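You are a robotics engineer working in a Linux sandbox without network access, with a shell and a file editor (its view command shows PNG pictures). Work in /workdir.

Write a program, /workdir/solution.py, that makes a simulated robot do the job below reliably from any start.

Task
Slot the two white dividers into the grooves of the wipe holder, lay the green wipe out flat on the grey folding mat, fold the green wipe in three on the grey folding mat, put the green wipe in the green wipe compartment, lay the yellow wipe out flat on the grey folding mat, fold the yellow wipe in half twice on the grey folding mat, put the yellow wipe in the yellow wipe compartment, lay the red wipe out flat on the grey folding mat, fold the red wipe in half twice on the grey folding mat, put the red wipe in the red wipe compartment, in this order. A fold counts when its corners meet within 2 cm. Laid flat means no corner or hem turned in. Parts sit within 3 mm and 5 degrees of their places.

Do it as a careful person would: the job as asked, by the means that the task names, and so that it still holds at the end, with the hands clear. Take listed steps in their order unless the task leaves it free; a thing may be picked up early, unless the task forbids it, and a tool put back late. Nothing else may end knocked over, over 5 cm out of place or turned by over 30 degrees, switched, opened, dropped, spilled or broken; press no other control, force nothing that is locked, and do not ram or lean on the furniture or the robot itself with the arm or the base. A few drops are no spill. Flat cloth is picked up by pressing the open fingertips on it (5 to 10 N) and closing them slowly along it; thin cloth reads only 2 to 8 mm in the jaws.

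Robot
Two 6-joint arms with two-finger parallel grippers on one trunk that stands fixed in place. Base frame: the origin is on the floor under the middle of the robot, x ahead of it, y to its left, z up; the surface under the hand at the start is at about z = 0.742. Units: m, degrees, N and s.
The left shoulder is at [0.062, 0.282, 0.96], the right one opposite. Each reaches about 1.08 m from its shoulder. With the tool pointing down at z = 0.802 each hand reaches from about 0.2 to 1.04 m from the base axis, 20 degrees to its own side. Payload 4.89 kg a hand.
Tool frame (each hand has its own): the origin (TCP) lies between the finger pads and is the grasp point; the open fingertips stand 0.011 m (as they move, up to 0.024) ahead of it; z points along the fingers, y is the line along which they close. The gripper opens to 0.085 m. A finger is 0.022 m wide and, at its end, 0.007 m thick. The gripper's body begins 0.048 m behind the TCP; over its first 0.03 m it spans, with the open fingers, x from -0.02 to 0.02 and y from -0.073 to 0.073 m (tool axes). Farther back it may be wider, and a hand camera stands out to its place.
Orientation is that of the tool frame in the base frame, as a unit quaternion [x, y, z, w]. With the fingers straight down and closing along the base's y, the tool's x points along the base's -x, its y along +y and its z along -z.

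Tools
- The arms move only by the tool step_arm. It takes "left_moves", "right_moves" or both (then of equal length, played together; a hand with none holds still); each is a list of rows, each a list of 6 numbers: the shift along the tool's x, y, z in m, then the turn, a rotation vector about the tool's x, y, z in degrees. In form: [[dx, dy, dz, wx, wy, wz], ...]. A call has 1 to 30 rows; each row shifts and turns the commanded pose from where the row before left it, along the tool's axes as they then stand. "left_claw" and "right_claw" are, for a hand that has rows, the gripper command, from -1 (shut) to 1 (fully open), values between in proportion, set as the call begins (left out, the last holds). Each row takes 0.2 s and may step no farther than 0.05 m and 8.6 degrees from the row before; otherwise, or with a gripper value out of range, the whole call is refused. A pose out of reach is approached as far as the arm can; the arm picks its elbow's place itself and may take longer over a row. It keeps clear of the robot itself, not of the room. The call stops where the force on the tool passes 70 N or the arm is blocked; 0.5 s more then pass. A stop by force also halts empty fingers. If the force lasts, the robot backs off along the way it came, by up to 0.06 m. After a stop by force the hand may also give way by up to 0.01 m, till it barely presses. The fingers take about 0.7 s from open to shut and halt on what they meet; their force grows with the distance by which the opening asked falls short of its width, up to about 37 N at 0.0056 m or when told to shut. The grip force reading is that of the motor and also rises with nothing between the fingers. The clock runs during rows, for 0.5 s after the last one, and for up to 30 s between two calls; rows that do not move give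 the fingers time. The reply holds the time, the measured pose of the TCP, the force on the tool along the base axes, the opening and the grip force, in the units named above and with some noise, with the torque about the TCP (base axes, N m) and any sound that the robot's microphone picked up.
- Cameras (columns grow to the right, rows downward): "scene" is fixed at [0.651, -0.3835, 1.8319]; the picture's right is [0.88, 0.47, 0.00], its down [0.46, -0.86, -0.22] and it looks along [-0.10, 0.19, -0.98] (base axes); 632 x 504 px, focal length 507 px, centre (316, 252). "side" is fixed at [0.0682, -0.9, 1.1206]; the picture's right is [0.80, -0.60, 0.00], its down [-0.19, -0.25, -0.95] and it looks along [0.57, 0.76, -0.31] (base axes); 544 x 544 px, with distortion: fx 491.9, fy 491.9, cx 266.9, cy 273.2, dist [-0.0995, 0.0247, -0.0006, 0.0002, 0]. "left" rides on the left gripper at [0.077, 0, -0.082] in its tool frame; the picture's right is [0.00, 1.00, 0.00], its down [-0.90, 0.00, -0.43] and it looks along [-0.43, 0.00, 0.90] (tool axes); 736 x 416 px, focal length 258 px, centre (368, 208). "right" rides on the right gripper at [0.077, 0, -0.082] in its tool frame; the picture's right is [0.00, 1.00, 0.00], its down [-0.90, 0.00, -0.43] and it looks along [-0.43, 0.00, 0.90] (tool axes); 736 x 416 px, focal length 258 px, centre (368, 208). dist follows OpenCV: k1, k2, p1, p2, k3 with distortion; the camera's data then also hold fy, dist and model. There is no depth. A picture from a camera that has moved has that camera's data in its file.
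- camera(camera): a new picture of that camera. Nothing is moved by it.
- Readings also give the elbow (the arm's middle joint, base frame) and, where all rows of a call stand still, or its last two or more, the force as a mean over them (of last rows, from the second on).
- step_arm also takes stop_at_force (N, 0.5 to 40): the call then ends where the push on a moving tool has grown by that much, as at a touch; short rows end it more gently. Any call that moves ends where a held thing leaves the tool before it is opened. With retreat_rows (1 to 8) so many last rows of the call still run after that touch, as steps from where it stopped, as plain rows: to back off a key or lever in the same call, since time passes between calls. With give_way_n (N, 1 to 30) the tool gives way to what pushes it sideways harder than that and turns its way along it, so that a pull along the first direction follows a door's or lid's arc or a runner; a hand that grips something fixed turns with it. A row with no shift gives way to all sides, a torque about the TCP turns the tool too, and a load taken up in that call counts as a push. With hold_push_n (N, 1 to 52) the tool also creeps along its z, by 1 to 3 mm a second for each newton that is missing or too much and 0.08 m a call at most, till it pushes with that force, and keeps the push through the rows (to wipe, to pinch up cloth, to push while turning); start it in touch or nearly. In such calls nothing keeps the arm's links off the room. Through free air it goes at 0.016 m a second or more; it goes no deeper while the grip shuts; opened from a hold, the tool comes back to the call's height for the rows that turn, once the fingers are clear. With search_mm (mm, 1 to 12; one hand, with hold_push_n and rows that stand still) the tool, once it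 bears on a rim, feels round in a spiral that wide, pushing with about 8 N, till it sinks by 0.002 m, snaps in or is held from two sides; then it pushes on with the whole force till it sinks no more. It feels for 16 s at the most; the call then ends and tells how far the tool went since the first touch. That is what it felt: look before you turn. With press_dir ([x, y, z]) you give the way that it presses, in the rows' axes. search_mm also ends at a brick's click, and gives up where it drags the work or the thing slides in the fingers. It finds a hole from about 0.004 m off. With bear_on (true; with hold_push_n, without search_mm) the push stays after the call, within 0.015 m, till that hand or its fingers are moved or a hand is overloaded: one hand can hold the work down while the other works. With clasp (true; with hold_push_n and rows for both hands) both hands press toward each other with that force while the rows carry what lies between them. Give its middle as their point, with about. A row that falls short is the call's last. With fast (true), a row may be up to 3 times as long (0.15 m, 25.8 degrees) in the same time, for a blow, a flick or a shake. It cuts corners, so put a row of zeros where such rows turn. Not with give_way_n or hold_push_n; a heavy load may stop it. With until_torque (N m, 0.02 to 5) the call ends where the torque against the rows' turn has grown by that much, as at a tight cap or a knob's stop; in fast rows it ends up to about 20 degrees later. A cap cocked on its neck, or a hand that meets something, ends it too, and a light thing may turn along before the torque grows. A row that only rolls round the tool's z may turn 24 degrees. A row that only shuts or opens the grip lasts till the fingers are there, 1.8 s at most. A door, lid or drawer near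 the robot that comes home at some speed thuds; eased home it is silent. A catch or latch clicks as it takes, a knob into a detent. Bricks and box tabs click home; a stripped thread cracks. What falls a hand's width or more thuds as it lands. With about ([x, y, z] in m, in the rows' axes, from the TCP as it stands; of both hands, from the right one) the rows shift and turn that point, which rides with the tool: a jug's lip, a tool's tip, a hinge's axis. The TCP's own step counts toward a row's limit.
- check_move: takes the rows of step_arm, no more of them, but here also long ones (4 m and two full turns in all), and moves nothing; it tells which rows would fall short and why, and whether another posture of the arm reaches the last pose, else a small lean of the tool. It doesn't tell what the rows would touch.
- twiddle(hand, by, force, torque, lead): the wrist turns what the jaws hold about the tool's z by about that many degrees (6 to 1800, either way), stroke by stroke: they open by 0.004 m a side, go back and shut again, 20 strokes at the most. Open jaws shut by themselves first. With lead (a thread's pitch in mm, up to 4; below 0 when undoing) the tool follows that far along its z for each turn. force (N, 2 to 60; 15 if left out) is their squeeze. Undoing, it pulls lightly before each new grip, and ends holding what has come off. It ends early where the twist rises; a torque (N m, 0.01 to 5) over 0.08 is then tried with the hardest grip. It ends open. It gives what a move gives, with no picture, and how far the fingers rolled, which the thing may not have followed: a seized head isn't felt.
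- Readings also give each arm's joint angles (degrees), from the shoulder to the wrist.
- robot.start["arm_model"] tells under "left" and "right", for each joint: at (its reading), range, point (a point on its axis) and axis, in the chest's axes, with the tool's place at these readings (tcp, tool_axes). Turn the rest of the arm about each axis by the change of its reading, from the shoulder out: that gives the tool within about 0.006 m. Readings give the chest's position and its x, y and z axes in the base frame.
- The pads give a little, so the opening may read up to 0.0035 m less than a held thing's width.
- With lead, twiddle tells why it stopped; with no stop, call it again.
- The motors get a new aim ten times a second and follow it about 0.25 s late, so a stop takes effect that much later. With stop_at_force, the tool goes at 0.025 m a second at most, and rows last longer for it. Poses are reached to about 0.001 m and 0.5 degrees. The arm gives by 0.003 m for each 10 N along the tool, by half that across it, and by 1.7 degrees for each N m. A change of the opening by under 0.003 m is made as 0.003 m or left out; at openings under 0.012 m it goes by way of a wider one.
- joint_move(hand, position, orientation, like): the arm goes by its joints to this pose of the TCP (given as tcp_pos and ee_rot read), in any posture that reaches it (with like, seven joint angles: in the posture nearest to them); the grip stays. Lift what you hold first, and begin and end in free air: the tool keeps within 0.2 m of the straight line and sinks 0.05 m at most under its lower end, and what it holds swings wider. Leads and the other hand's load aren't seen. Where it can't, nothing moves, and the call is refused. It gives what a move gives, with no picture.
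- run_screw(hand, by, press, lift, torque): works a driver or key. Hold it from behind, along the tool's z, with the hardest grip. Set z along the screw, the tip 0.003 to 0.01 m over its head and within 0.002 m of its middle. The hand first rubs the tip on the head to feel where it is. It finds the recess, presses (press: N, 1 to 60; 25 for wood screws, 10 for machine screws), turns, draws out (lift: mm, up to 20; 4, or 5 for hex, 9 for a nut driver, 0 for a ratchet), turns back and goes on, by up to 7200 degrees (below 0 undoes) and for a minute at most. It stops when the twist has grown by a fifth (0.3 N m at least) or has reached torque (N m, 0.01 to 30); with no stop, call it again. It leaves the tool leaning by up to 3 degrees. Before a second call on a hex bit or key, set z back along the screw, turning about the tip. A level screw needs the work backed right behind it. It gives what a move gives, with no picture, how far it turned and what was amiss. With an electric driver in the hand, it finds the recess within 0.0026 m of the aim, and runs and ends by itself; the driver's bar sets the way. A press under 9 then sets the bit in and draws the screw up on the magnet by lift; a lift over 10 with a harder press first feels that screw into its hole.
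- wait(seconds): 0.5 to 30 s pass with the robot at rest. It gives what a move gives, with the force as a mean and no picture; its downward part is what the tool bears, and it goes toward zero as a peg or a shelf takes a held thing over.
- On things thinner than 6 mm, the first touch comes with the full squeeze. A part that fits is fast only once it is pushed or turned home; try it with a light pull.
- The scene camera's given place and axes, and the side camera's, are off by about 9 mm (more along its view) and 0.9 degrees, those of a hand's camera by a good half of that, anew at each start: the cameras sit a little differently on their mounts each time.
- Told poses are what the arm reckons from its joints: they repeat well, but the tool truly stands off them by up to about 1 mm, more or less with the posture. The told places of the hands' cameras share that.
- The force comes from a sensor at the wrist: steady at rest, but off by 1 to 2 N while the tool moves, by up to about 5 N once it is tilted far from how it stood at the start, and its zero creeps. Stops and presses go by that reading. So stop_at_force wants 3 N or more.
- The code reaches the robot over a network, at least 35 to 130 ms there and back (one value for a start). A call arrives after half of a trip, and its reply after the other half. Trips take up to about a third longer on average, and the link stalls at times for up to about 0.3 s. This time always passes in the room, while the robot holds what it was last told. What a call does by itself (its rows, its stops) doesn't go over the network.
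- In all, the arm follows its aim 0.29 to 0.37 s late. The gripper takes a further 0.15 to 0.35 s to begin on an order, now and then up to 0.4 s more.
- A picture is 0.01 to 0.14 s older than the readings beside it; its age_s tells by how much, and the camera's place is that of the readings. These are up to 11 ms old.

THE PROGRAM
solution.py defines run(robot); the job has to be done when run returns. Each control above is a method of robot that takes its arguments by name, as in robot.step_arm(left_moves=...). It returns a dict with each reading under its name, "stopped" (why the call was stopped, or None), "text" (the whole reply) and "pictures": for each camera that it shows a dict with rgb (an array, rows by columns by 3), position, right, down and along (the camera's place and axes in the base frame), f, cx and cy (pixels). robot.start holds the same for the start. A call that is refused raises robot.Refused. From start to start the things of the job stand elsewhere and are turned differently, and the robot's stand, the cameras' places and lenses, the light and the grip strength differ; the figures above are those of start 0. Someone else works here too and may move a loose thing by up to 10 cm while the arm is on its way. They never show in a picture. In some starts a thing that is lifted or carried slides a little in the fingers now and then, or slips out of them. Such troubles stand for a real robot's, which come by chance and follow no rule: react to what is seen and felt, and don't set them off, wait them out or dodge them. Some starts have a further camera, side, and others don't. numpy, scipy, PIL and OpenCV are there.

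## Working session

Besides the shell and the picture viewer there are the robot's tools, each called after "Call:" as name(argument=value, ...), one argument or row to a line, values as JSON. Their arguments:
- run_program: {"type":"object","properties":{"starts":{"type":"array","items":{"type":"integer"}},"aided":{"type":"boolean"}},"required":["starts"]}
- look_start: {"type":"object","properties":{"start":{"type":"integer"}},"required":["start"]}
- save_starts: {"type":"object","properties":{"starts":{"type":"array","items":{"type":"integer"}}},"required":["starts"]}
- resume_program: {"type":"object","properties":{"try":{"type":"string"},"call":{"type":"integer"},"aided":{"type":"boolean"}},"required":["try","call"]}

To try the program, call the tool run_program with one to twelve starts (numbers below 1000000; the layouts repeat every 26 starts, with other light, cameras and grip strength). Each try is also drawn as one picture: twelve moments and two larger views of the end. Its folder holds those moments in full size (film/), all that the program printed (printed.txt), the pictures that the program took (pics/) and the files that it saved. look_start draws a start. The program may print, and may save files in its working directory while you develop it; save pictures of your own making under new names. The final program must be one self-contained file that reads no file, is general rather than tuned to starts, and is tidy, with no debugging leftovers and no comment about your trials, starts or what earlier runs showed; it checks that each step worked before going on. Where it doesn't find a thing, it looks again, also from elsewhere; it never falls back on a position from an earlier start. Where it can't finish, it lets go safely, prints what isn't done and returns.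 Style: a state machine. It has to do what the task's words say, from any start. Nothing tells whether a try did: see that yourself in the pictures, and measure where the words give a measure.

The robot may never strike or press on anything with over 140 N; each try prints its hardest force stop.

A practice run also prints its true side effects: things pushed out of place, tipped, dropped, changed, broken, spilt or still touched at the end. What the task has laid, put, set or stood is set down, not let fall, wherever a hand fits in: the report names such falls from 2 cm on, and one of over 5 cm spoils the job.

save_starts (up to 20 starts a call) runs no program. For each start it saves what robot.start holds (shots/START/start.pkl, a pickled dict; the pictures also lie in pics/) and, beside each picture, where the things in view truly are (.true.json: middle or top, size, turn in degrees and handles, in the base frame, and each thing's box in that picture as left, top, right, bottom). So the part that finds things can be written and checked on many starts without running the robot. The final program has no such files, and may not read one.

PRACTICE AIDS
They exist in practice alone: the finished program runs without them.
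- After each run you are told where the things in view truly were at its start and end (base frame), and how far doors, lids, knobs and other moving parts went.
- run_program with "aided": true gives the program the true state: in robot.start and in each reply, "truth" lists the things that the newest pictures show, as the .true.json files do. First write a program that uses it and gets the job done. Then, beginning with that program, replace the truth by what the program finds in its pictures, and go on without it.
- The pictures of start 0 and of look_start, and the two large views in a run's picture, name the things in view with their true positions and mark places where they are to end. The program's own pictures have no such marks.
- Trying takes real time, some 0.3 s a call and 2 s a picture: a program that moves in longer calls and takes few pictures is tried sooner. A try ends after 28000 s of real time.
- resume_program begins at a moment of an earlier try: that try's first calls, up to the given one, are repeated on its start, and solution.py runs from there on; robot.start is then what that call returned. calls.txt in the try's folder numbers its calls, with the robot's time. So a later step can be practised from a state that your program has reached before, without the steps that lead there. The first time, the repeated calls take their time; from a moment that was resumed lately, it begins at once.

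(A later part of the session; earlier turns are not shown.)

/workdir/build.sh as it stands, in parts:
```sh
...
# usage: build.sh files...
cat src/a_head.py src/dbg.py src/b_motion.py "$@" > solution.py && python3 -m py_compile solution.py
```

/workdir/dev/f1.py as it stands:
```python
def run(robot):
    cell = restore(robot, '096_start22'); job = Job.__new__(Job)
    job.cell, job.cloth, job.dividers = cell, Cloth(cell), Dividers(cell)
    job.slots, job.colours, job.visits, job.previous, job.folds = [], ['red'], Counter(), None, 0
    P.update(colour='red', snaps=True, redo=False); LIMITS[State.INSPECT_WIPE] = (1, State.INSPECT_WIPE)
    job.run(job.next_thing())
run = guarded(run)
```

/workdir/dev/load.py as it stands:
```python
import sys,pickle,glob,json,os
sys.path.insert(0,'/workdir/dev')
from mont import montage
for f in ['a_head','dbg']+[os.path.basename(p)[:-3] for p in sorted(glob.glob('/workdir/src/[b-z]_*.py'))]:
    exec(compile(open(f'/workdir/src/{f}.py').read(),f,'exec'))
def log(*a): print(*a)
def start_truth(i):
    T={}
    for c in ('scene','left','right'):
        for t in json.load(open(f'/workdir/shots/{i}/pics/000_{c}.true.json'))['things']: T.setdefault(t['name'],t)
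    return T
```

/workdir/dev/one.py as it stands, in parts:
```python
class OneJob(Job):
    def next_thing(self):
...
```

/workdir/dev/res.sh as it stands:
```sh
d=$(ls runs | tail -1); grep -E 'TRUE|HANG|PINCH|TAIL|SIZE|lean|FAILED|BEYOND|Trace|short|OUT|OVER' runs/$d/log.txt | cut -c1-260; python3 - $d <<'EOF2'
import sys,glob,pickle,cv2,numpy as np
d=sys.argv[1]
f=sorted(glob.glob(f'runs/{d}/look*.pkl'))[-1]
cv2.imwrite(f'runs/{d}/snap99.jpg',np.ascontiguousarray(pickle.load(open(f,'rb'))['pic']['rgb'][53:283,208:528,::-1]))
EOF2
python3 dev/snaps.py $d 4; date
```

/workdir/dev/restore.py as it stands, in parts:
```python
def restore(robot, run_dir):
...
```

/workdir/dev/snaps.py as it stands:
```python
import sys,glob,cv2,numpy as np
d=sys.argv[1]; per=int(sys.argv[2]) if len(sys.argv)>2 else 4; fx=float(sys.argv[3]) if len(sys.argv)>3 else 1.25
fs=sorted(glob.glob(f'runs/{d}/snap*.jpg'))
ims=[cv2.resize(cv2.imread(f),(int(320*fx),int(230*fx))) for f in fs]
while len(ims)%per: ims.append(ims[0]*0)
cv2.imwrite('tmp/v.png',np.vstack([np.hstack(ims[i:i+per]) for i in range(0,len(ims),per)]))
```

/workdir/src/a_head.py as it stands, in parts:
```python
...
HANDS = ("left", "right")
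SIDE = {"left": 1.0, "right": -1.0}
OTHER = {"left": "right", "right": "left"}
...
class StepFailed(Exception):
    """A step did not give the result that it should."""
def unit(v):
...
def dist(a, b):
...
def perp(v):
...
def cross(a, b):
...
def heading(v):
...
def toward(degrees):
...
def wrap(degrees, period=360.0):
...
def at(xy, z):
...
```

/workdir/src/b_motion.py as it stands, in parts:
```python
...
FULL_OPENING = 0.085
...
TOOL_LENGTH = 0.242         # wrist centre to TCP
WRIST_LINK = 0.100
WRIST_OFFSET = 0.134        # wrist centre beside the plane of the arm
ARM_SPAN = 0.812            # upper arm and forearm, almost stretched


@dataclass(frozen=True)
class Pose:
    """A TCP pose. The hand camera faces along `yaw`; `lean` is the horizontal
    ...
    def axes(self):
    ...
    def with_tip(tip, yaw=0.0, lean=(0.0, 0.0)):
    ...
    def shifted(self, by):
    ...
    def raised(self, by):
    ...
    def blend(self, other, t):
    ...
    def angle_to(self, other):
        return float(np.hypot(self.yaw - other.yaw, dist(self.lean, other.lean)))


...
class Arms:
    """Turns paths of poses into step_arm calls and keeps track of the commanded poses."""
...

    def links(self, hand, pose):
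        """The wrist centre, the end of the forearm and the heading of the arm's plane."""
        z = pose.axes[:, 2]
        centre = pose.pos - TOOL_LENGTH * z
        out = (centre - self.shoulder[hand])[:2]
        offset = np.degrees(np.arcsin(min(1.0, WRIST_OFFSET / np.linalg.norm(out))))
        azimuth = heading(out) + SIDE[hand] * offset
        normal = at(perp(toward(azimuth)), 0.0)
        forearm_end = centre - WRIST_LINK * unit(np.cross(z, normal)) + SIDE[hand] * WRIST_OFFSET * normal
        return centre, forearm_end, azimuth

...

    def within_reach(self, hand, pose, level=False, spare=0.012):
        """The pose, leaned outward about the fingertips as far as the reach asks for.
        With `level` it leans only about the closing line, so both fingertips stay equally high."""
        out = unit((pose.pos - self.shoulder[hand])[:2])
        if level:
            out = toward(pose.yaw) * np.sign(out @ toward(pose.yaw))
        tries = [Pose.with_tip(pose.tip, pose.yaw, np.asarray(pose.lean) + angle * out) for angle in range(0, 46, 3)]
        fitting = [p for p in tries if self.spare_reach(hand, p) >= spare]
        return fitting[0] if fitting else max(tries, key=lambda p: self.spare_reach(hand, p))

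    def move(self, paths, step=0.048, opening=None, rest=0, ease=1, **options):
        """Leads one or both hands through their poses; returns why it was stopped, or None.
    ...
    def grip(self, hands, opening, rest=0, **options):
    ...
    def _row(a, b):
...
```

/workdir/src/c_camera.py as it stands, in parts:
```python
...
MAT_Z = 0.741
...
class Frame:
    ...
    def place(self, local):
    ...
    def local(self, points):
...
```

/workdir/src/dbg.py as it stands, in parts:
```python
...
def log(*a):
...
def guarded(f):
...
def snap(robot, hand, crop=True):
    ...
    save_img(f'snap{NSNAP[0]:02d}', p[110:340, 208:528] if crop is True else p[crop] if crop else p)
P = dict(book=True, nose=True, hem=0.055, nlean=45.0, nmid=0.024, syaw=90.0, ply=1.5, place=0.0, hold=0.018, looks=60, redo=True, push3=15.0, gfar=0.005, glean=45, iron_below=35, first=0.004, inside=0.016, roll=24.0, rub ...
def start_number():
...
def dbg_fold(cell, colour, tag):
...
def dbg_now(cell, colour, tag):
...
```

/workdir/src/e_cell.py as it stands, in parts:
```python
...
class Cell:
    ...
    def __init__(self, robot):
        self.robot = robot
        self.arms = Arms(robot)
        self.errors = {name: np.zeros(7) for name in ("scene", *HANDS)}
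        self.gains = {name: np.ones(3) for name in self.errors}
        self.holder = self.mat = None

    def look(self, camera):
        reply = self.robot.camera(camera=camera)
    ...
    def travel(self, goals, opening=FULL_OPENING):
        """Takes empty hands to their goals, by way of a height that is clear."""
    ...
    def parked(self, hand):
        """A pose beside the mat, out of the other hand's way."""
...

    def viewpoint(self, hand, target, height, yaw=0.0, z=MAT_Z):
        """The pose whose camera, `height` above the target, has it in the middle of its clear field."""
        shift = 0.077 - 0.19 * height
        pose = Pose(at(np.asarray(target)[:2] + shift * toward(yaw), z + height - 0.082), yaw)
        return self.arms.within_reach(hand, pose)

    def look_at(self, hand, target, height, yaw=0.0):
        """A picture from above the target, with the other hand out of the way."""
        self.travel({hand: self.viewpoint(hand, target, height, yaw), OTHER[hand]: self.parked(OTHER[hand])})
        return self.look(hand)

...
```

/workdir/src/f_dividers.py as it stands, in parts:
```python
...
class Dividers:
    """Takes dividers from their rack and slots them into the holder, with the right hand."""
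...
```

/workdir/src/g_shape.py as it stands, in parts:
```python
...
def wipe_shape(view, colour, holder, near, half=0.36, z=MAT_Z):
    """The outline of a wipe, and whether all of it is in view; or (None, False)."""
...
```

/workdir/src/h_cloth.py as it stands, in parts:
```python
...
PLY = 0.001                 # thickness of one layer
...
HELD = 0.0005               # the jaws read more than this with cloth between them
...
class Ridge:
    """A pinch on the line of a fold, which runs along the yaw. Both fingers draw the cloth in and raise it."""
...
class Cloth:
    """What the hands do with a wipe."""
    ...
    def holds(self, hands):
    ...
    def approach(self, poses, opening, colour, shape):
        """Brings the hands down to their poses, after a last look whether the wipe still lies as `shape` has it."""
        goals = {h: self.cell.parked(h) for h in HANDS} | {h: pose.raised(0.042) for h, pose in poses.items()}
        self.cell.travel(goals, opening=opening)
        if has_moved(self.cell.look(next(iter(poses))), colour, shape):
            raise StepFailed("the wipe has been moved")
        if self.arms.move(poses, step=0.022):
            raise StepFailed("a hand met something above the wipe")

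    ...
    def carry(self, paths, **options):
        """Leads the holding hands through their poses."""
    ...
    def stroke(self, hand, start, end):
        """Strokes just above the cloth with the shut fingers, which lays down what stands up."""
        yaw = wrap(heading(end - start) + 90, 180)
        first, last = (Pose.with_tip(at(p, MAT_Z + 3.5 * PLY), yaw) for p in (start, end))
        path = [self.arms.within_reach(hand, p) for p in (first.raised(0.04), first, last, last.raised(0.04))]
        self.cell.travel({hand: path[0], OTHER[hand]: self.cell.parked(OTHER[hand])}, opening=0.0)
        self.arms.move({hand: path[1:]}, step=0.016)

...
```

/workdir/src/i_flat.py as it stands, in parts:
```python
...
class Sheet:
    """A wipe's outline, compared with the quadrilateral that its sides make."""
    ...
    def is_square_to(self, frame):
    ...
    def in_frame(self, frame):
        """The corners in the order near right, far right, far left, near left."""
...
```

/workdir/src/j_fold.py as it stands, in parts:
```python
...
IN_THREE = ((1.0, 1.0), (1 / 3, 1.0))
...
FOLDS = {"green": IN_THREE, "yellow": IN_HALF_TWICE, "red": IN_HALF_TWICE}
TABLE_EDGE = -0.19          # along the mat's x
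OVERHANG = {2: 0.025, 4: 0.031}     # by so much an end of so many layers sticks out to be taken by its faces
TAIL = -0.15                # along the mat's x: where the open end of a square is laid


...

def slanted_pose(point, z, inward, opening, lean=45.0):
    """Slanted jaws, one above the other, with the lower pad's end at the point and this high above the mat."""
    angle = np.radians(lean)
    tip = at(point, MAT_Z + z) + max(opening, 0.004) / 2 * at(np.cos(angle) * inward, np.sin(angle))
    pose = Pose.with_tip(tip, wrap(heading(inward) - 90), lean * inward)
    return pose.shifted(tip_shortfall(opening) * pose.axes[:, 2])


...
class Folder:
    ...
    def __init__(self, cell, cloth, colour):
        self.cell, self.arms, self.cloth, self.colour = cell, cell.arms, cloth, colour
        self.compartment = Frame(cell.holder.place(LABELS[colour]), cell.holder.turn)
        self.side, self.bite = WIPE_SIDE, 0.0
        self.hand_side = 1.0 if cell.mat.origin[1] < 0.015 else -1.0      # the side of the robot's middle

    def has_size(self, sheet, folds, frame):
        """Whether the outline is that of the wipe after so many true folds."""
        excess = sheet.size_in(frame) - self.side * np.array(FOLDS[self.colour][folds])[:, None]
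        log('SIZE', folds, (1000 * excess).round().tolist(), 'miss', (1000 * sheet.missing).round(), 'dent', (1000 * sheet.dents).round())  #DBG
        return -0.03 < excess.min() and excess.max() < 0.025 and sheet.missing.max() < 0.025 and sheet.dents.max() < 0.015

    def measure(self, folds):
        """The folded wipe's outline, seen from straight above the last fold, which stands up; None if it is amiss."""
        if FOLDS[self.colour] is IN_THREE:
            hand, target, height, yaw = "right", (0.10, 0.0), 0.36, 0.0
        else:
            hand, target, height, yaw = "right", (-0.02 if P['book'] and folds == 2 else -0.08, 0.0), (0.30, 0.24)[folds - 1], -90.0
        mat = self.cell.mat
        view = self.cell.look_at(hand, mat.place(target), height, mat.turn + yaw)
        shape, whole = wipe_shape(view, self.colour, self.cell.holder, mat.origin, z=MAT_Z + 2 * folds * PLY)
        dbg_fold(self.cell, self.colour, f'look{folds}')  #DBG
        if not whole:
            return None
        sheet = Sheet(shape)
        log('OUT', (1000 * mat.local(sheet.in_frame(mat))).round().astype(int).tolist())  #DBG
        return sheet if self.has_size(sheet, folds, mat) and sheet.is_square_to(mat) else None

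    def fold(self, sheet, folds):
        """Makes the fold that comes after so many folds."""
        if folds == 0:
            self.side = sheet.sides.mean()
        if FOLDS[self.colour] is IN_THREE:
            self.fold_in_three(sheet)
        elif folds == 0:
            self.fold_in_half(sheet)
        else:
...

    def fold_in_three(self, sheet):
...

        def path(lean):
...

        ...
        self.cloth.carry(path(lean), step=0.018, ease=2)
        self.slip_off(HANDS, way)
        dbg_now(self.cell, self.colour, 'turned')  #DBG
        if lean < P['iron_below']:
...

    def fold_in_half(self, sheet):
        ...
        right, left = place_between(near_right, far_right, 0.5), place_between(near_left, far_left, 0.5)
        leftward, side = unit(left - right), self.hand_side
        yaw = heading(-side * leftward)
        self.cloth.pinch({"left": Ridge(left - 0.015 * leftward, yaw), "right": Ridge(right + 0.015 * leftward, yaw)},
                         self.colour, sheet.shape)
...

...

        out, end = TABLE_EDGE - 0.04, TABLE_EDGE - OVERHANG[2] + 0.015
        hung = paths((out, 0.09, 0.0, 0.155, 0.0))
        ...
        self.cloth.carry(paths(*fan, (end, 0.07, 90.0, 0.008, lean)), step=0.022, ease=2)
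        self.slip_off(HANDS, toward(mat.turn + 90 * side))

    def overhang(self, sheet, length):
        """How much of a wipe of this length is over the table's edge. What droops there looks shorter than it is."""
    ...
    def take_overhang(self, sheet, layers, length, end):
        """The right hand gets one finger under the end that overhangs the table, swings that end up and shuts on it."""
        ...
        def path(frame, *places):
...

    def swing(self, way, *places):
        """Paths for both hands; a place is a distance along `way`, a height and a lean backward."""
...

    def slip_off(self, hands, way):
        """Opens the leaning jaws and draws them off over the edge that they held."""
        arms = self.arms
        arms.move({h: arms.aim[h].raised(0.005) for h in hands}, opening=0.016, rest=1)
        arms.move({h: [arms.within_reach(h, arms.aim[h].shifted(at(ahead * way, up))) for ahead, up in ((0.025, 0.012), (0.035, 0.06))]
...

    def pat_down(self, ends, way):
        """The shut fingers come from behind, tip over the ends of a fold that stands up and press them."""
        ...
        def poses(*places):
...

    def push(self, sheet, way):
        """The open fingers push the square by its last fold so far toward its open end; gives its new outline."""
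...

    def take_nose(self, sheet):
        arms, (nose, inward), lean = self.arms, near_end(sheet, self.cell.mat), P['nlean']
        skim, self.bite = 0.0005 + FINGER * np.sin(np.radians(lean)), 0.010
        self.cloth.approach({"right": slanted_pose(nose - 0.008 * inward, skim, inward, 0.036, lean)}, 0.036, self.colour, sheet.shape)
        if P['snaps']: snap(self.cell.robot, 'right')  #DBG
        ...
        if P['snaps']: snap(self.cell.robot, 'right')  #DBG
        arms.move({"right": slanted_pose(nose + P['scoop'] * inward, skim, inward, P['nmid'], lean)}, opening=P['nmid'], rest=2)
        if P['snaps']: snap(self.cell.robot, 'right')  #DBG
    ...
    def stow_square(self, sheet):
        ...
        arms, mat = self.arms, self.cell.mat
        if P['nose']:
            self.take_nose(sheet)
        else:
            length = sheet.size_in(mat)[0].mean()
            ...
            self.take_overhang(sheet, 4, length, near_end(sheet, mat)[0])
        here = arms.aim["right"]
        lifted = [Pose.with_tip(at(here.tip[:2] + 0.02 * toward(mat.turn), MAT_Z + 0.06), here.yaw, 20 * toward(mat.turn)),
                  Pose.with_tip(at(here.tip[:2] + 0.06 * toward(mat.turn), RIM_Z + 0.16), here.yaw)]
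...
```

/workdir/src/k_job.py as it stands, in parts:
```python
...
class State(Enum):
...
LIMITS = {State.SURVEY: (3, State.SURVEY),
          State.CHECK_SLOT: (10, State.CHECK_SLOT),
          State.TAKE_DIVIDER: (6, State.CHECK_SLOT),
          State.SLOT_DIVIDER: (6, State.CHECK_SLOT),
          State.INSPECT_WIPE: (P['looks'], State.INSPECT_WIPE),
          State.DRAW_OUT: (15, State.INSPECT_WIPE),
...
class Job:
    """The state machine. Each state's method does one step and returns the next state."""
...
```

```bash
cd /workdir && cp -r src old/src_v11 && python3 - <<'EOF'
import re
p='src/b_motion.py'; s=open(p).read()
old=s[s.index('    def links(self, hand, pose):'):s.index('    def within_reach(')]
new='''    def posture(self, hand, pose):
        """The distance from the shoulder to the end of the forearm, and the angle of the last joint."""
        x, _, z = pose.axes.T
        centre = pose.pos - TOOL_LENGTH * z
        out = (centre - self.shoulder[hand])[:2]
        azimuth = heading(out) + SIDE[hand] * np.degrees(np.arcsin(min(1.0, WRIST_OFFSET / np.linalg.norm(out))))
        normal = at(perp(toward(azimuth)), 0.0)
        link = unit(np.cross(z, normal))
        forearm_end = centre - WRIST_LINK * link + SIDE[hand] * WRIST_OFFSET * normal
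        roll, upright_roll = np.degrees(np.arctan2(np.cross(link, x) @ z, -link @ x)), pose.yaw - azimuth
        return dist(forearm_end, self.shoulder[hand]), upright_roll + wrap(roll - upright_roll)

    def spare_reach(self, hand, pose):
        """How far the pose is inside the arm's reach (m); below zero it is out of reach."""
        span, roll = self.posture(hand, pose)
        return min(ARM_SPAN - span, span - 0.17, (MOST_ROLL - abs(roll)) / 100)

'''
s=s.replace(old,new).replace("ARM_SPAN = 0.812            # upper arm and forearm, almost stretched\n","ARM_SPAN = 0.812            # upper arm and forearm, almost stretched\nMOST_ROLL = 172.0           # of the last joint\n")
open(p,'w').write(s)

p='src/e_cell.py'; s=open(p).read()
s=s.replace("        self.holder = self.mat = None\n","        self.holder = self.mat = None\n        self.keeper = None      # a hand that keeps hold of a wipe while the other one works\n")
s=s.replace('''    def viewpoint(self''','''    def make_room(self, goals):
        """The goals, with a hand that has nothing to do sent out of the way."""
        return {h: self.parked(h) for h in HANDS if h != self.keeper} | goals

    def viewpoint(self''')
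s=s.replace("self.travel({hand: self.viewpoint(hand, target, height, yaw), OTHER[hand]: self.parked(OTHER[hand])})","self.travel(self.make_room({hand: self.viewpoint(hand, target, height, yaw)}))")
open(p,'w').write(s)

p='src/h_cloth.py'; s=open(p).read()
s=s.replace('''        goals = {h: self.cell.parked(h) for h in HANDS} | {h: pose.raised(0.042) for h, pose in poses.items()}
        self.cell.travel(goals, opening=opening)
''','''        self.cell.travel(self.cell.make_room({h: pose.raised(0.042) for h, pose in poses.items()}), opening=opening)
''')
s=s.replace("self.cell.travel({hand: path[0], OTHER[hand]: self.cell.parked(OTHER[hand])}, opening=0.0)","self.cell.travel(self.cell.make_room({hand: path[0]}), opening=0.0)")
s=s.replace('''        arms = self.arms
        holding = [h for h''','''        arms, self.cell.keeper = self.arms, None
        holding = [h for h''')
open(p,'w').write(s)

p='src/j_fold.py'; s=open(p).read()
s=s.replace('''OVERHANG = {2: 0.025, 4: 0.031}     # by so much an end of so many layers sticks out to be taken by its faces
TAIL = -0.15                # along the mat's x: where the open end of a square is laid
''','''OVERHANG = 0.025            # by so much the end of a halved wipe sticks out, to be taken by its faces
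RIDGE_INSET = 0.015         # a fold is pinched up this far from its ends
''')
s=s.replace('''def slanted_pose(point, z, inward, opening, lean=45.0):''','''def slanted_pose(point, z, inward, opening, turn, lean=45.0):''').replace("wrap(heading(inward) - 90), lean * inward)","wrap(heading(inward) + turn), lean * inward)")
s=s.replace('''        self.hand_side = 1.0 if cell.mat.origin[1] < 0.015 else -1.0      # the side of the robot's middle
''','''        self.keeper = "left" if cell.mat.origin[1] < 0.015 else "right"      # the hand on the side of the robot's middle
        self.taker = OTHER[self.keeper]
''')
old=s[s.index('    def measure(self, folds):'):s.index('    def fold(self, sheet, folds):')]
s=s.replace(old,'''    def measure(self, folds):
        """The folded wipe's outline, seen from straight above the last fold, which stands up; None if it is amiss."""
        if FOLDS[self.colour] is IN_THREE:
            hand, target, height, yaw = "right", (0.10, 0.0), 0.36, 0.0
        elif folds == 1:
            hand, target, height, yaw = self.taker, (-0.08, 0.0), 0.30, 90.0 * SIDE[self.keeper]
        else:
            hand, target, height, yaw = "right", (-0.02, 0.0), 0.24, -90.0
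        mat = self.cell.mat
        view = self.cell.look_at(hand, mat.place(target), height, mat.turn + yaw)
        shape, whole = wipe_shape(view, self.colour, self.cell.holder, mat.origin, z=MAT_Z + 2 * folds * PLY)
        dbg_fold(self.cell, self.colour, f'look{folds}')  #DBG
        if not whole:
            return None
        sheet = Sheet(shape)
        log('OUT', (1000 * mat.local(sheet.in_frame(mat))).round().astype(int).tolist())  #DBG
        return sheet if self.has_size(sheet, folds, mat) and sheet.is_square_to(mat) else None

''')
s=s.replace("and sheet.missing.max() < 0.025 and sheet.dents.max() < 0.015","and (self.cell.keeper or sheet.missing.max() < 0.025 and sheet.dents.max() < 0.015)")
s=s.replace("leftward, side = unit(left - right), self.hand_side","leftward, side = unit(left - right), SIDE[self.keeper]")
s=s.replace("Ridge(left - 0.015 * leftward, yaw), \"right\": Ridge(right + 0.015 * leftward, yaw)","Ridge(left - RIDGE_INSET * leftward, yaw), \"right\": Ridge(right + RIDGE_INSET * leftward, yaw)")
s=s.replace("TABLE_EDGE - OVERHANG[2] + 0.015","TABLE_EDGE - OVERHANG + RIDGE_INSET")
s=s.replace("        self.slip_off(HANDS, toward(mat.turn + 90 * side))\n","        self.slip_off({self.taker: toward(mat.turn + 90 * side)})\n        self.cell.keeper = self.keeper\n")
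s=s.replace("        self.slip_off(HANDS, way)\n","        self.slip_off({h: way for h in HANDS})\n")
old=s[s.index('    def overhang(self, sheet, length):'):s.index('    def swing(self, way')]
s=s.replace(old,'''    def take_overhang(self, sheet, near, far):
        """The free hand gets one finger under the hems' corner that overhangs the table, swings it up and shuts on it.
        Gives how far from the end it holds."""
        arms, mat, hand, side = self.arms, self.cell.mat, self.taker, SIDE[self.keeper]
        inward, seen = unit(far - near), TABLE_EDGE - mat.local(near)[0]
        overhang = float(np.clip(TABLE_EDGE - mat.local(far)[0] + self.side, seen, seen + 0.4 * max(seen, 0.0)))      # it droops
        log('OVER', round(1000 * overhang), round(1000 * seen))  #DBG
        if abs(overhang - OVERHANG) > 0.012:
            raise StepFailed("the wipe does not overhang the table as it should")
        brink = near + seen * inward + side * P['hem'] * perp(inward)

        def pose(out, z, opening=FULL_OPENING):
            return slanted_pose(brink - out * inward, z, inward, opening, 90 * side)

        self.cloth.approach({hand: pose(overhang + 0.008, -0.012)}, FULL_OPENING, self.colour, sheet.shape)
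        arms.move({hand: pose(0.005, -0.044)}, step=0.014, rest=1)
        swing = [pose(max(out * overhang, 0.005), max(z * overhang, -0.044)) for out, z in ((0.1, -1.35), (0.38, -0.6), (0.25, 0.08))]
        top = (0.25 * overhang - P['inn'], P['up'])
        arms.move({hand: swing + [pose(*top)]}, step=0.009)
        if P['snaps']: snap(self.cell.robot, hand)  #DBG
        for opening in (0.05, 0.024):
            arms.move({hand: pose(*top, opening)}, opening=opening, rest=2)
        if P['snaps']: snap(self.cell.robot, hand)  #DBG
        arms.grip([hand], 0.0, rest=1)
        if P['snaps']: snap(self.cell.robot, hand)  #DBG
        log('PINCH', 'face', arms.opening(hand), arms.opening(self.keeper))  #DBG
        dbg_now(self.cell, self.colour, 'pinched')  #DBG
        if arms.opening(hand) < HELD:
            raise StepFailed("the fingers did not catch the corner")
        return 0.75 * overhang + P['bite']

    def fold_in_half_again(self, sheet):
        """Both hands turn the near end over onto the far one: one holds it by the first fold, the other by the hems."""
        mat, arms, keeper, taker, side = self.cell.mat, self.arms, self.keeper, self.taker, SIDE[self.keeper]
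        near_right, far_right, far_left, near_left = sheet.in_frame(mat)
        ends = {"left": (near_left, far_left), "right": (near_right, far_right)}
        insets = {keeper: RIDGE_INSET + P['kplace'], taker: self.take_overhang(sheet, *ends[taker])}
        way = unit(far_left + far_right - near_left - near_right)
        starts = {h: arms.aim[h].tip[:2] for h in HANDS}
        goals = {h: starts[h] + ((ends[h][1] - starts[h]) @ way - insets[h]) * way for h in HANDS}

        def tip(hand, share, z):
            return at(starts[hand] + share * (goals[hand] - starts[hand]), MAT_Z + z)

        def hems(share, z, lean):
            return Pose.with_tip(tip(taker, share, z), heading(way) + 90 * side, lean * way)

        def fold(share, z, roll, lean):
            return Pose.with_tip(tip(keeper, share, z), heading(way) + roll * side, -lean * side * perp(way))

        lean = next((lean for lean in range(45, 0, -5) if arms.spare_reach(taker, hems(1.1, 0.02, -lean)) > 0.02), 0)
        roll = next((roll for roll in range(180, 120, -2) if arms.spare_reach(keeper, fold(1.0, 0.011, roll, P['klean'])) > 0.015), 120)
        log('lean', lean, 'roll', roll)  #DBG
        arc = ((0.15, 0.055, 30.0, 45.0, 58.0), (0.33, 0.095, 10.0, 72.0, 66.0), (0.5, 0.105, 0.0, 90.0, 68.0),
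               (0.71, 0.085, -0.25 * lean, 112.0, 66.0), (0.89, 0.04, -0.67 * lean, 0.9 * roll, 60.0), (1.0, 0.011, -lean, roll, P['klean']))
        self.cloth.carry({taker: [hems(share, z, a) for share, z, a, _, _ in arc],
                          keeper: [fold(share, z, a, b) for share, z, _, a, b in arc]}, step=0.018, ease=2)
        dbg_now(self.cell, self.colour, 'placed')  #DBG
        log('joints', arms.reading[keeper + '_joint angles'])  #DBG
        if P['snaps']: snap(self.cell.robot, taker, None); snap(self.cell.robot, keeper, None)  #DBG
        self.cell.keeper = None
        self.slip_off({taker: way, keeper: side * perp(way)})

''')
old=s[s.index('    def slip_off(self, hands, way):'):s.index('    def pat_down(')]
s=s.replace(old,'''    def slip_off(self, ways):
        """Opens the leaning jaws and draws them off over the edge that they held."""
        arms = self.arms
        arms.move({h: arms.aim[h].raised(0.005) for h in ways}, opening=0.016, rest=1)
        arms.move({h: [arms.within_reach(h, arms.aim[h].shifted(at(ahead * way, up))) for ahead, up in ((0.025, 0.012), (0.035, 0.06))]
                   for h, way in ways.items()}, step=0.015)

''')
old=s[s.index('    def push(self, sheet, way):'):s.index('    def take_nose(')]
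s=s.replace(old,'')
s=s.replace("skim, inward, 0.036, lean)","skim, inward, 0.036, -90, lean)").replace("skim, inward, P['nmid'], lean)","skim, inward, P['nmid'], -90, lean)")
old=s[s.index("        if P['nose']:"):s.index('        here = arms.aim["right"]\n        lifted')]
s=s.replace(old,"        self.take_nose(sheet)\n")
open(p,'w').write(s)
p='src/dbg.py'; s=open(p).read()
s=s.replace("P = dict(book=True, nose=True, hem=0.055,","P = dict(hem=0.018, inn=0.005, up=0.014, bite=0.001, kplace=0.0, klean=55.0,")
open(p,'w').write(s)
EOF
grep -n "links(\|hand_side\|\.links" src/*.py dev/*.py | head; python3 - <<'EOF'
exec(open('/workdir/dev/load.py').read())
class R: start=pickle.load(open('/workdir/shots/22/start.pkl','rb'))
arms=Arms(R)
for h in HANDS: print(arms.posture(h,arms.aim[h]), R.start[h+'_joint angles'])
print(arms.posture('left',Pose.with_tip((0.6,0.06,0.75),150,(0,-55))), arms.posture('right',Pose.with_tip((0.6,-0.06,0.75),-150,(0,55))))
EOF
sed -n 64,80p runs/099_start22/calls.txt | cut -c1-150; ./build.sh src/[c-k]_*.py dev/restore.py dev/f1.py; cat build.sh
```

```text
(0.5219066018179225, np.float64(-1.4179723837946039)) [-1.4, 6.0, 0.0, 100.7, 106.7, 90.0, -1.4]
(0.5952867014611137, np.float64(-9.993159174727989)) [10.1, 10.4, 0.0, 86.6, 96.9, 90.0, 10.0]
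(0.44614632863471926, np.float64(151.5331203730396)) (0.4460261138853101, np.float64(-151.4594505190594))
64 102.7 s camera
65 104.1 s step_arm
66 104.2 s camera
67 106.8 s step_arm
68 106.9 s camera
69 108.1 s step_arm
70 109.4 s step_arm
71 111.0 s step_arm
72 112.7 s step_arm
73 114.2 s step_arm
74 115.2 s step_arm
75 120.9 s step_arm
76 124.5 s step_arm
77 131.2 s step_arm
78 133.1 s step_arm
79 135.0 s step_arm
80 136.0 s step_arm
#!/bin/bash
# usage: build.sh files...
cat src/a_head.py src/dbg.py src/b_motion.py "$@" > solution.py && python3 -m py_compile solution.py
```

Call:
resume_program(
  try="096_start22",
  call=64,
  aided=true,
)

```text
start 22: the program ran to its end; ended at 214 s after 74 calls; force stops 0; side effects: none; picture: runs/110_start22/film.png
truly, at the start (base frame, m): white divider middle [0.701, -0.365, 0.78], turned -90.0 degrees; white divider middle [0.745, -0.365, 0.78], turned -90.0 degrees; green wipe middle [0.773, 0.044, 0.754], its own corners [[0.785, 0.085, 0.741], [0.719, 0.136, 0.751], [0.746, -0.054, 0.741], [0.843, -0.058, 0.743]], 34% lying open; grey folding mat top [0.488, -0.005, 0.741], turned -90.0 degrees; green wipe compartment top [0.594, -0.373, 0.744], turned -90.0 degrees; yellow wipe middle [0.43, 0.308, 0.756], its own corners [[0.41, 0.272, 0.741], [0.478, 0.209, 0.756], [0.455, 0.411, 0.741], [0.35, 0.363, 0.742]], 28% lying open; yellow wipe compartment top [0.432, -0.287, 0.744], turned -90.0 degrees; red wipe middle [0.723, 0.383, 0.755], its own corners [[0.694, 0.367, 0.741], [0.645, 0.306, 0.748], [0.828, 0.4, 0.741], [0.799, 0.49, 0.742]], 35% lying open; red wipe compartment top [0.432, -0.459, 0.744], turned -90.0 degrees
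truly, at the end (base frame, m): white divider middle [0.701, -0.365, 0.78], turned -90.0 degrees; white divider middle [0.745, -0.365, 0.78], turned -90.0 degrees; green wipe middle [0.773, 0.044, 0.754], its own corners [[0.785, 0.085, 0.741], [0.719, 0.136, 0.751], [0.746, -0.054, 0.741], [0.843, -0.058, 0.743]], 34% lying open; grey folding mat top [0.488, -0.005, 0.741], turned -90.0 degrees; green wipe compartment top [0.594, -0.373, 0.744], turned -90.0 degrees; yellow wipe middle [0.43, 0.308, 0.756], its own corners [[0.41, 0.272, 0.741], [0.478, 0.209, 0.755], [0.455, 0.411, 0.741], [0.35, 0.363, 0.742]], 28% lying open; yellow wipe compartment top [0.432, -0.287, 0.744], turned -90.0 degrees; red wipe middle [0.44, -0.461, 0.748], its own corners [[0.385, -0.403, 0.751], [0.358, -0.396, 0.749], [0.364, -0.39, 0.745], [0.385, -0.404, 0.756]], 29% lying open; red wipe compartment top [0.432, -0.459, 0.744], turned -90.0 degrees
fold: row 11 steps farther than a row can; nothing moved
Done.
```

```bash
cd /workdir && bash dev/res.sh | head -40
```

```text
[    2] TRUE look0 r 0.99 -144,148,8 -146,-129,1 125,-126,13 132,147,3 
[   35] PINCH [('l', 'R', 0, 0.0027), ('r', 'R', 0, 0.0027)]
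[   44] lean 30
[   82] TRUE look1 r 0.51 -214,-51,4 63,-55,6 64,-54,2 -214,-50,-6 max2d 1 3d 10
[   82] OUT [[-212, -54], [64, -58], [64, 80], [-217, 88]]
[   82] SIZE 1 [[-3.0, 3.0], [3.0, -1.0]] miss [ 2.  5.  1. 19.] dent [2. 1. 2. 2.]
[   82] OVER 25 22
[  127] PINCH face 0.0023 0.0023
[  127] TRUE pinched r 0.49 -187,-43,27 63,-55,6 64,-54,2 -192,-41,31 max2d 5 3d 7
[  127] lean 45 roll 170
[  128] FAILED row 11 steps farther than a row can; nothing moved
[  137] TRUE look1 r 0.52 -211,-49,2 63,-55,6 64,-54,2 -213,-50,-8 max2d 2 3d 10
[  137] OUT [[-213, -54], [65, -58], [63, 82], [-209, 84]]
[  137] SIZE 1 [[-1.0, -6.0], [-1.0, 1.0]] miss [5. 5. 2. 8.] dent [2. 1. 1. 4.]
[  137] OVER 24 23
[  157] PINCH face 0.0023 0.0853
[  157] TRUE pinched r 0.5 -187,-43,28 63,-55,6 64,-54,2 -191,-43,31 max2d 4 3d 5
[  157] lean 45 roll 180
[  184] TRUE placed r 0.26 50,-47,14 64,-55,4 64,-54,1 55,-47,20 max2d 16 3d 22
[  197] TRUE look2 r 0.27 50,-50,7 64,-55,5 64,-54,2 53,-50,13 max2d 15 3d 16
[  197] OUT [[-78, -63], [63, -54], [62, 86], [-82, 82]]
[  197] SIZE 2 [[2.0, 4.0], [7.0, 0.0]] miss [ 1.  2. -0.  4.] dent [0. 1. 0. 1.]
[  213] PINCH nose 0.0048
[  213] TRUE pinched r 0.27 48,-50,8 64,-54,5 64,-54,2 48,-48,13 max2d 17 3d 20
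[  240] HANG high 0.0040 -8,58,-113 6,65,-141 14,66,-137 -20,53,-111
[  269] TRUE STOWED r 0.29 -103,-399,10 -130,-392,8 -124,-386,4 -103,-400,15 max2d 28 3d 29
[  269] BEYOND -1 [ 5. -4.]
[  269] SIZE -1 [[13.0, 13.0], [6.0, 4.0]] miss [ 5. 10.  6.  4.] dent [1. 8. 1. 0.]
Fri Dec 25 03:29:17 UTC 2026
```

View /workdir/tmp/v.png

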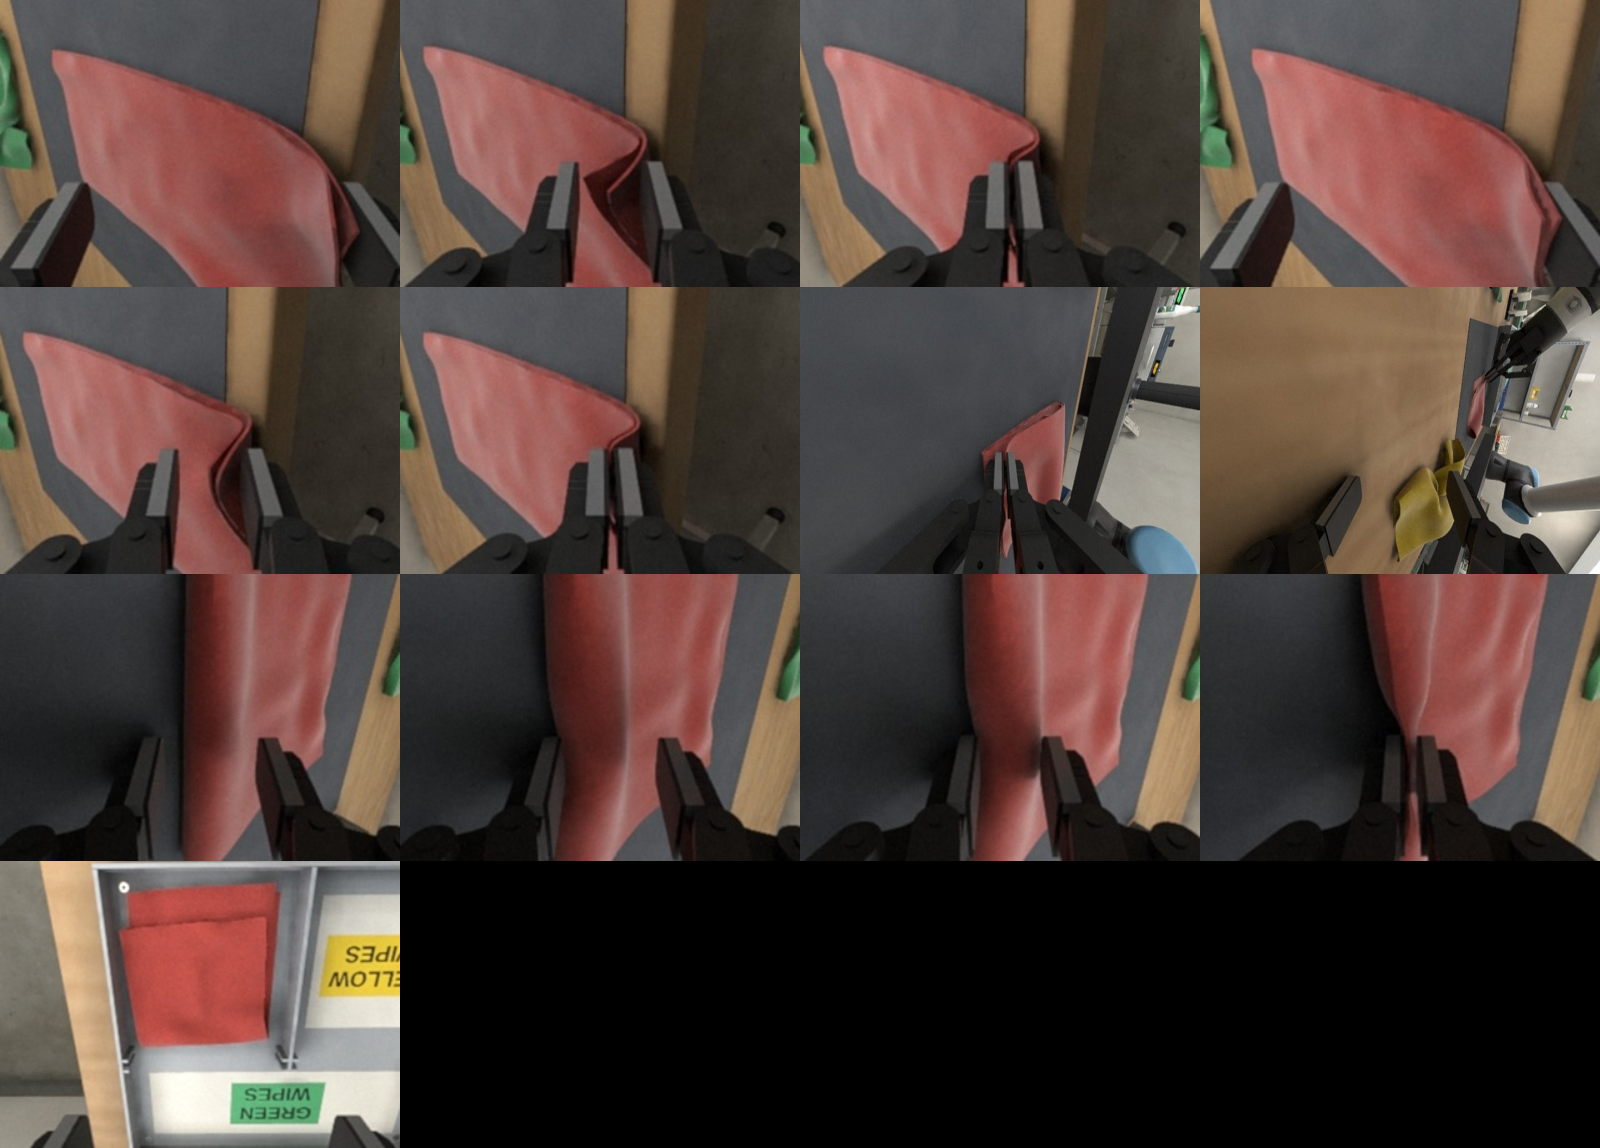

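```bash
cd /workdir && python3 - <<'EOF'
p='src/b_motion.py'; s=open(p).read()
s=s.replace("""        return float(np.hypot(self.yaw - other.yaw, dist(self.lean, other.lean)))
""","""        halves = [self.blend(other, t).axes for t in (0.0, 0.05, 0.95, 1.0)]
        return float(max(20 * np.degrees(Rotation.from_matrix(a.T @ b).magnitude()) for a, b in (halves[:2], halves[2:])))
""")
open(p,'w').write(s)
EOF
python3 - <<'EOF'
exec(open('/workdir/dev/load.py').read())
rng=np.random.default_rng(0); w=[]
for i in range(300):
    a,b=[Pose(np.zeros(3),rng.uniform(-180,180),tuple(rng.uniform(-45,45,2))) for _ in range(2)]
    n=max(1,int(np.ceil(a.angle_to(b)/8.3)))
    ps=[a.blend(b,k/n) for k in range(n+1)]
    w.append(max(np.linalg.norm(Arms._row(p,q)[3:]) for p,q in zip(ps,ps[1:])))
print(np.sort(w)[-5:])
EOF
cat runs/110_start22/calls.txt | sed -n 64,100p | tr '\n' ';'; grep -n "STATE\|t=" runs/110_start22/log.txt | cut -c1-90 | sed -n 1,30p
```

```text
[8.287  8.2921 8.2941 8.2969 8.2988]
64 102.7 s camera;65 104.1 s step_arm;66 104.2 s camera;67 107.0 s step_arm;68 107.1 s camera;69 108.2 s step_arm;70 109.6 s step_arm;71 111.2 s step_arm;72 112.7 s step_arm;73 114.7 s step_arm;74 115.6 s step_arm;75 121.4 s step_arm;76 124.9 s step_arm;77 131.7 s step_arm;78 132.8 s step_arm;79 134.8 s step_arm;80 135.7 s step_arm;81 137.7 s step_arm;82 137.8 s camera;83 139.5 s step_arm;84 139.6 s camera;85 140.7 s step_arm;86 142.5 s step_arm;87 145.0 s step_arm;88 145.1 s camera;89 146.5 s step_arm;90 147.8 s step_arm;91 147.9 s camera;92 150.5 s step_arm;93 150.5 s camera;94 152.2 s step_arm;95 153.8 s step_arm;96 154.7 s step_arm;97 156.7 s step_arm;98 156.8 s camera;99 158.6 s step_arm;100 158.7 s camera;1:[    0] STATE INSPECT_WIPE ['red'] 103
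2:[    1]   t=104.1 (1.4s, real 0.8) l [0.4798, -0.0042, 1.1095] e1 F[-0.3, 0.5, 0.4] o0.0
6:[    2] STATE FOLD ['red'] 104
7:[    4]   t=107.0 (2.9s, real 1.6) l [0.4816, 0.1335, 0.81] e2 F[0.7, -0.1, 0.6] o0.0447
10:[    6]   t=108.2 (1.2s, real 1.3) l [0.4814, 0.1313, 0.7671] e1 F[0.2, 0.4, 0.5] o0.04
11:[    9]   t=109.6 (1.4s, real 2.9) l [0.4818, 0.1314, 0.7648] e2 F[-0.7, 0.7, 7.8] o0.0
13:[   12]   t=111.2 (1.6s, real 3.2) l [0.482, 0.132, 0.7661] e1 F[-0.8, 0.9, 6.4] o0.033
15:[   15]   t=112.7 (1.5s, real 3.5) l [0.4821, 0.1318, 0.7668] e1 F[-0.7, 0.5, 7.4] o0.0
17:[   20]   t=114.7 (2.0s, real 4.3) l [0.482, 0.1318, 0.7672] e1 F[-0.3, 0.5, 5.1] o0.01
19:[   22]   t=115.6 (0.9s, real 2.7) l [0.4815, 0.1317, 0.7676] e0 F[1.5, 0.1, 2.0] o0.01
20:[   35]   t=121.4 (5.8s, real 12.6) l [0.4816, 0.1316, 0.7675] e1 F[1.4, -0.1, 3.2] o0.
22:[   44]   t=124.9 (3.5s, real 9.4) l [0.258, 0.0877, 0.9191] e2 F[0.7, 0.6, 0.6] o0.002
24:[   67]   t=131.7 (6.8s, real 22.3) l [0.2891, 0.0778, 0.7699] e1 F[2.1, 0.6, 2.4] o0.0
25:[   70]   t=132.8 (1.1s, real 2.9) r [0.5359, 0.0787, 0.7749] e1 F[0.0, -0.8, -0.2] o0.
26:[   74]   t=134.8 (2.0s, real 4.2) r [0.5357, 0.1138, 0.8351] e1 F[0.3, -1.1, -0.7] o0.
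27:[   74] STATE CHECK_FOLD ['red'] 135
28:[   76]   t=135.7 (0.9s, real 2.1) r [0.5359, 0.1137, 0.8593] e1 F[0.0, -1.3, -0.3] o0.
29:[   80]   t=137.7 (2.0s, real 4.4) r [0.4101, 0.0165, 0.9591] e2 F[1.1, 0.9, -0.3] o0.0
34:[   82] STATE FOLD ['red'] 138
36:[   86]   t=139.5 (1.8s, real 4.2) r [0.2878, -0.0413, 0.8095] e1 F[3.3, -0.4, -0.9] o0
39:[   91]   t=140.7 (1.2s, real 4.3) r [0.2881, -0.0419, 0.7672] e2 F[2.8, -0.3, -0.8] o0
40:[   97]   t=142.5 (1.8s, real 6.0) r [0.3154, -0.0402, 0.7348] e1 F[3.7, -0.2, 0.0] o0.
41:[  107]   t=145.0 (2.5s, real 9.5) r [0.3194, -0.0408, 0.793] e0 F[3.2, 0.1, -0.9] o0.0
42:[  113]   t=146.5 (1.5s, real 5.3) r [0.3, -0.0402, 0.7872] e0 F[3.4, 0.2, 0.2] o0.05  
43:[  117]   t=147.8 (1.3s, real 4.2) r [0.2881, -0.0398, 0.7802] e1 F[3.9, -0.1, -0.5] o0
44:[  126]   t=150.5 (2.7s, real 7.9) r [0.2882, -0.0398, 0.7802] e1 F[3.9, -0.1, -0.5] o0
49:[  131]   t=152.2 (1.7s, real 3.2) l [0.2888, 0.078, 0.7703] e1 F[2.8, 0.1, 4.2] o0.039
50:[  134]   t=153.8 (1.6s, real 2.6) r [0.2881, -0.0398, 0.7803] e1 F[4.0, -0.3, -0.2] o0
51:[  134] STATE CHECK_FOLD ['red'] 154
52:[  135]   t=154.7 (0.9s, real 1.6) l [0.2877, 0.078, 0.8595] e1 F[1.8, 0.7, 1.8] o0.039
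```

```bash
cd /workdir && cat > dev/f2.py <<'EOF'
def run(robot):
    cell = restore(robot, '110_start22'); job = Job.__new__(Job)
    job.cell, job.cloth, job.dividers = cell, Cloth(cell), Dividers(cell)
    job.slots, job.colours, job.visits, job.previous, job.folds = [], ['red'], Counter(), None, 1
    P.update(colour='red', snaps=True, redo=False); LIMITS[State.INSPECT_WIPE] = (0, State.INSPECT_WIPE); LIMITS[State.STOW] = (1, State.CHECK_FOLD); LIMITS[State.FOLD] = (1, State.CHECK_FOLD)
    job.next_thing(); job.folder.side = 0.275; cell.keeper = job.folder.keeper
    job.run(State.CHECK_FOLD)
run = guarded(run)
EOF
sed -i "s/bite=0.001,/bite=-0.006,/" src/dbg.py; sed -i "s/grep -E 'TRUE/grep -E 'joints|TRUE/" dev/res.sh; ./build.sh src/[c-k]_*.py dev/restore.py dev/f2.py
```

```text
(no output)
```

Call:
resume_program(
  try="110_start22",
  call=80,
  aided=true,
)

```text
start 22: the program ran to its end; ended at 161 s after 25 calls; force stops 0; side effects: none; picture: runs/111_start22/film.png
truly, at the start (base frame, m): white divider middle [0.701, -0.365, 0.78], turned -90.0 degrees; white divider middle [0.745, -0.365, 0.78], turned -90.0 degrees; green wipe middle [0.773, 0.044, 0.754], its own corners [[0.785, 0.085, 0.741], [0.719, 0.136, 0.751], [0.746, -0.054, 0.741], [0.843, -0.058, 0.743]], 34% lying open; grey folding mat top [0.488, -0.005, 0.741], turned -90.0 degrees; green wipe compartment top [0.594, -0.373, 0.744], turned -90.0 degrees; yellow wipe middle [0.43, 0.308, 0.756], its own corners [[0.41, 0.272, 0.741], [0.478, 0.209, 0.756], [0.455, 0.411, 0.741], [0.35, 0.363, 0.742]], 28% lying open; yellow wipe compartment top [0.432, -0.287, 0.744], turned -90.0 degrees; red wipe middle [0.723, 0.383, 0.755], its own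 corners [[0.694, 0.367, 0.741], [0.645, 0.306, 0.748], [0.828, 0.4, 0.741], [0.799, 0.49, 0.742]], 35% lying open; red wipe compartment top [0.432, -0.459, 0.744], turned -90.0 degrees
truly, at the end (base frame, m): white divider middle [0.701, -0.365, 0.78], turned -90.0 degrees; white divider middle [0.745, -0.365, 0.78], turned -90.0 degrees; green wipe middle [0.773, 0.044, 0.754], its own corners [[0.785, 0.085, 0.741], [0.719, 0.136, 0.751], [0.746, -0.054, 0.741], [0.843, -0.058, 0.743]], 34% lying open; grey folding mat top [0.488, -0.005, 0.741], turned -90.0 degrees; green wipe compartment top [0.594, -0.373, 0.744], turned -90.0 degrees; yellow wipe middle [0.43, 0.308, 0.756], its own corners [[0.41, 0.272, 0.741], [0.478, 0.209, 0.755], [0.455, 0.411, 0.741], [0.35, 0.363, 0.742]], 28% lying open; yellow wipe compartment top [0.432, -0.287, 0.744], turned -90.0 degrees; red wipe middle [0.413, 0.006, 0.743], its own corners [[0.278, -0.054, 0.741], [0.551, -0.059, 0.747], [0.552, -0.058, 0.743], [0.275, -0.056, 0.731]], 52% lying open; red wipe compartment top [0.432, -0.459, 0.744], turned -90.0 degrees
check fold: a hand did not get to its place
parking: a hand did not get to its place
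Not done: the red wipe
```

```bash
cd /workdir && bash dev/res.sh | head -40
```

```text
[   89] TRUE look1 r 0.51 -214,-51,4 63,-55,6 64,-54,2 -214,-50,-6 max2d 1 3d 10
[   89] OUT [[-212, -54], [64, -58], [64, 80], [-217, 89]]
[   89] SIZE 1 [[1.0, 6.0], [5.0, 1.0]] miss [ 2.  5.  1. 18.] dent [2. 1. 2. 2.]
[   89] OVER 22 22
[  131] PINCH face 0.0023 0.0023
[  131] TRUE pinched r 0.49 -185,-43,27 63,-55,6 64,-54,2 -191,-41,32 max2d 6 3d 8
[  131] lean 45 roll 170
[  137]   t=151.7 (1.7s, real 6.4) r [0.3052, -0.0408, 0.7949] e250 F[2.6, -0.3, -0.7] o0.0023 l [0.2969, 0.0809, 0.7769] e236 F[2.5, 0.5, 2.7] o0.0023   ["left hand out of reach, approached as far as the arm can: row 4 (row 4: the arm would meet the robot's b
[  140] TRUE placed r 0.47 -165,-43,44 63,-55,6 64,-54,2 -170,-41,50 max2d 5 3d 8
[  140] joints [10.4, 37.0, 0.0, 159.2, 212.2, 47.7, 30.7]
[  149]   t=154.9 (0.9s, real 3.1) r [0.3155, -0.0412, 0.806] e66 F[3.0, 0.8, -1.1] o0.0164 l [0.2941, 0.0752, 0.783] e70 F[2.6, 0.8, 1.9] o0.0155   ["left hand out of reach, approached as far as the arm can: row 1 (row 1: the arm would meet the robot's body; 
[  152]   t=155.9 (1.0s, real 2.7) l [0.294, 0.0752, 0.783] e63 F[2.5, 0.8, 2.2] o0.0155 r [0.3159, -0.0413, 0.8327] e27 F[2.9, 0.1, -0.9] o0.0164 {'fast': True}  ["left hand out of reach, approached as far as the arm can: row 1 (row 1: the arm would meet the 
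[  156]   t=157.5 (1.6s, real 4.3) l [0.2943, 0.0755, 0.7829] e471 F[2.6, 0.9, 2.1] o0.0853 r [0.316, -0.0409, 0.8668] e156 F[3.4, 0.5, -1.0] o0.0848 {'fast': True}  ["left hand out of reach, approached as far as the arm can: row 1 (row 1: the arm would meet t
[  157]   t=158.4 (0.9s, real 1.0) l [0.2943, 0.0755, 0.7829] e471 F[2.5, 0.6, 2.1] o0.0853 r [0.3347, -0.0403, 0.8703] e137 F[2.5, -0.1, -0.8] o0.0848 {'fast': True}  ["left hand out of reach, approached as far as the arm can: row 1 (row 1: the arm would meet
[  157] FAILED a hand did not get to its place
[  158]   t=159.4 (1.0s, real 0.6) l [0.2943, 0.0755, 0.7829] e63 F[2.7, 0.5, 2.0] o0.0853 r [0.3347, -0.0401, 0.8705] e0 F[2.2, -0.1, -0.7] o0.0848 {'fast': True}  ["left hand out of reach, approached as far as the arm can: row 1 (row 1: the arm would meet th
[  159]   t=160.4 (1.0s, real 0.8) l [0.2943, 0.0756, 0.7829] e471 F[2.4, 0.7, 2.1] o0.0853 r [0.3346, -0.0404, 0.8851] e442 F[2.7, -0.8, -0.5] o0.0848 {'fast': True}  ["left hand out of reach, approached as far as the arm can: row 1 (row 1: the arm would meet
[  160]   t=161.5 (1.1s, real 0.9) l [0.2939, 0.0753, 0.7831] e471 F[2.6, 0.7, 2.6] o0.0853 r [0.3711, -0.1363, 0.9265] e332 F[1.6, -0.4, 0.1] o0.0848 {'fast': True}  ["left hand out of reach, approached as far as the arm can: row 1 (row 1: the arm would meet 
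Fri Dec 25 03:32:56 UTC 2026
```

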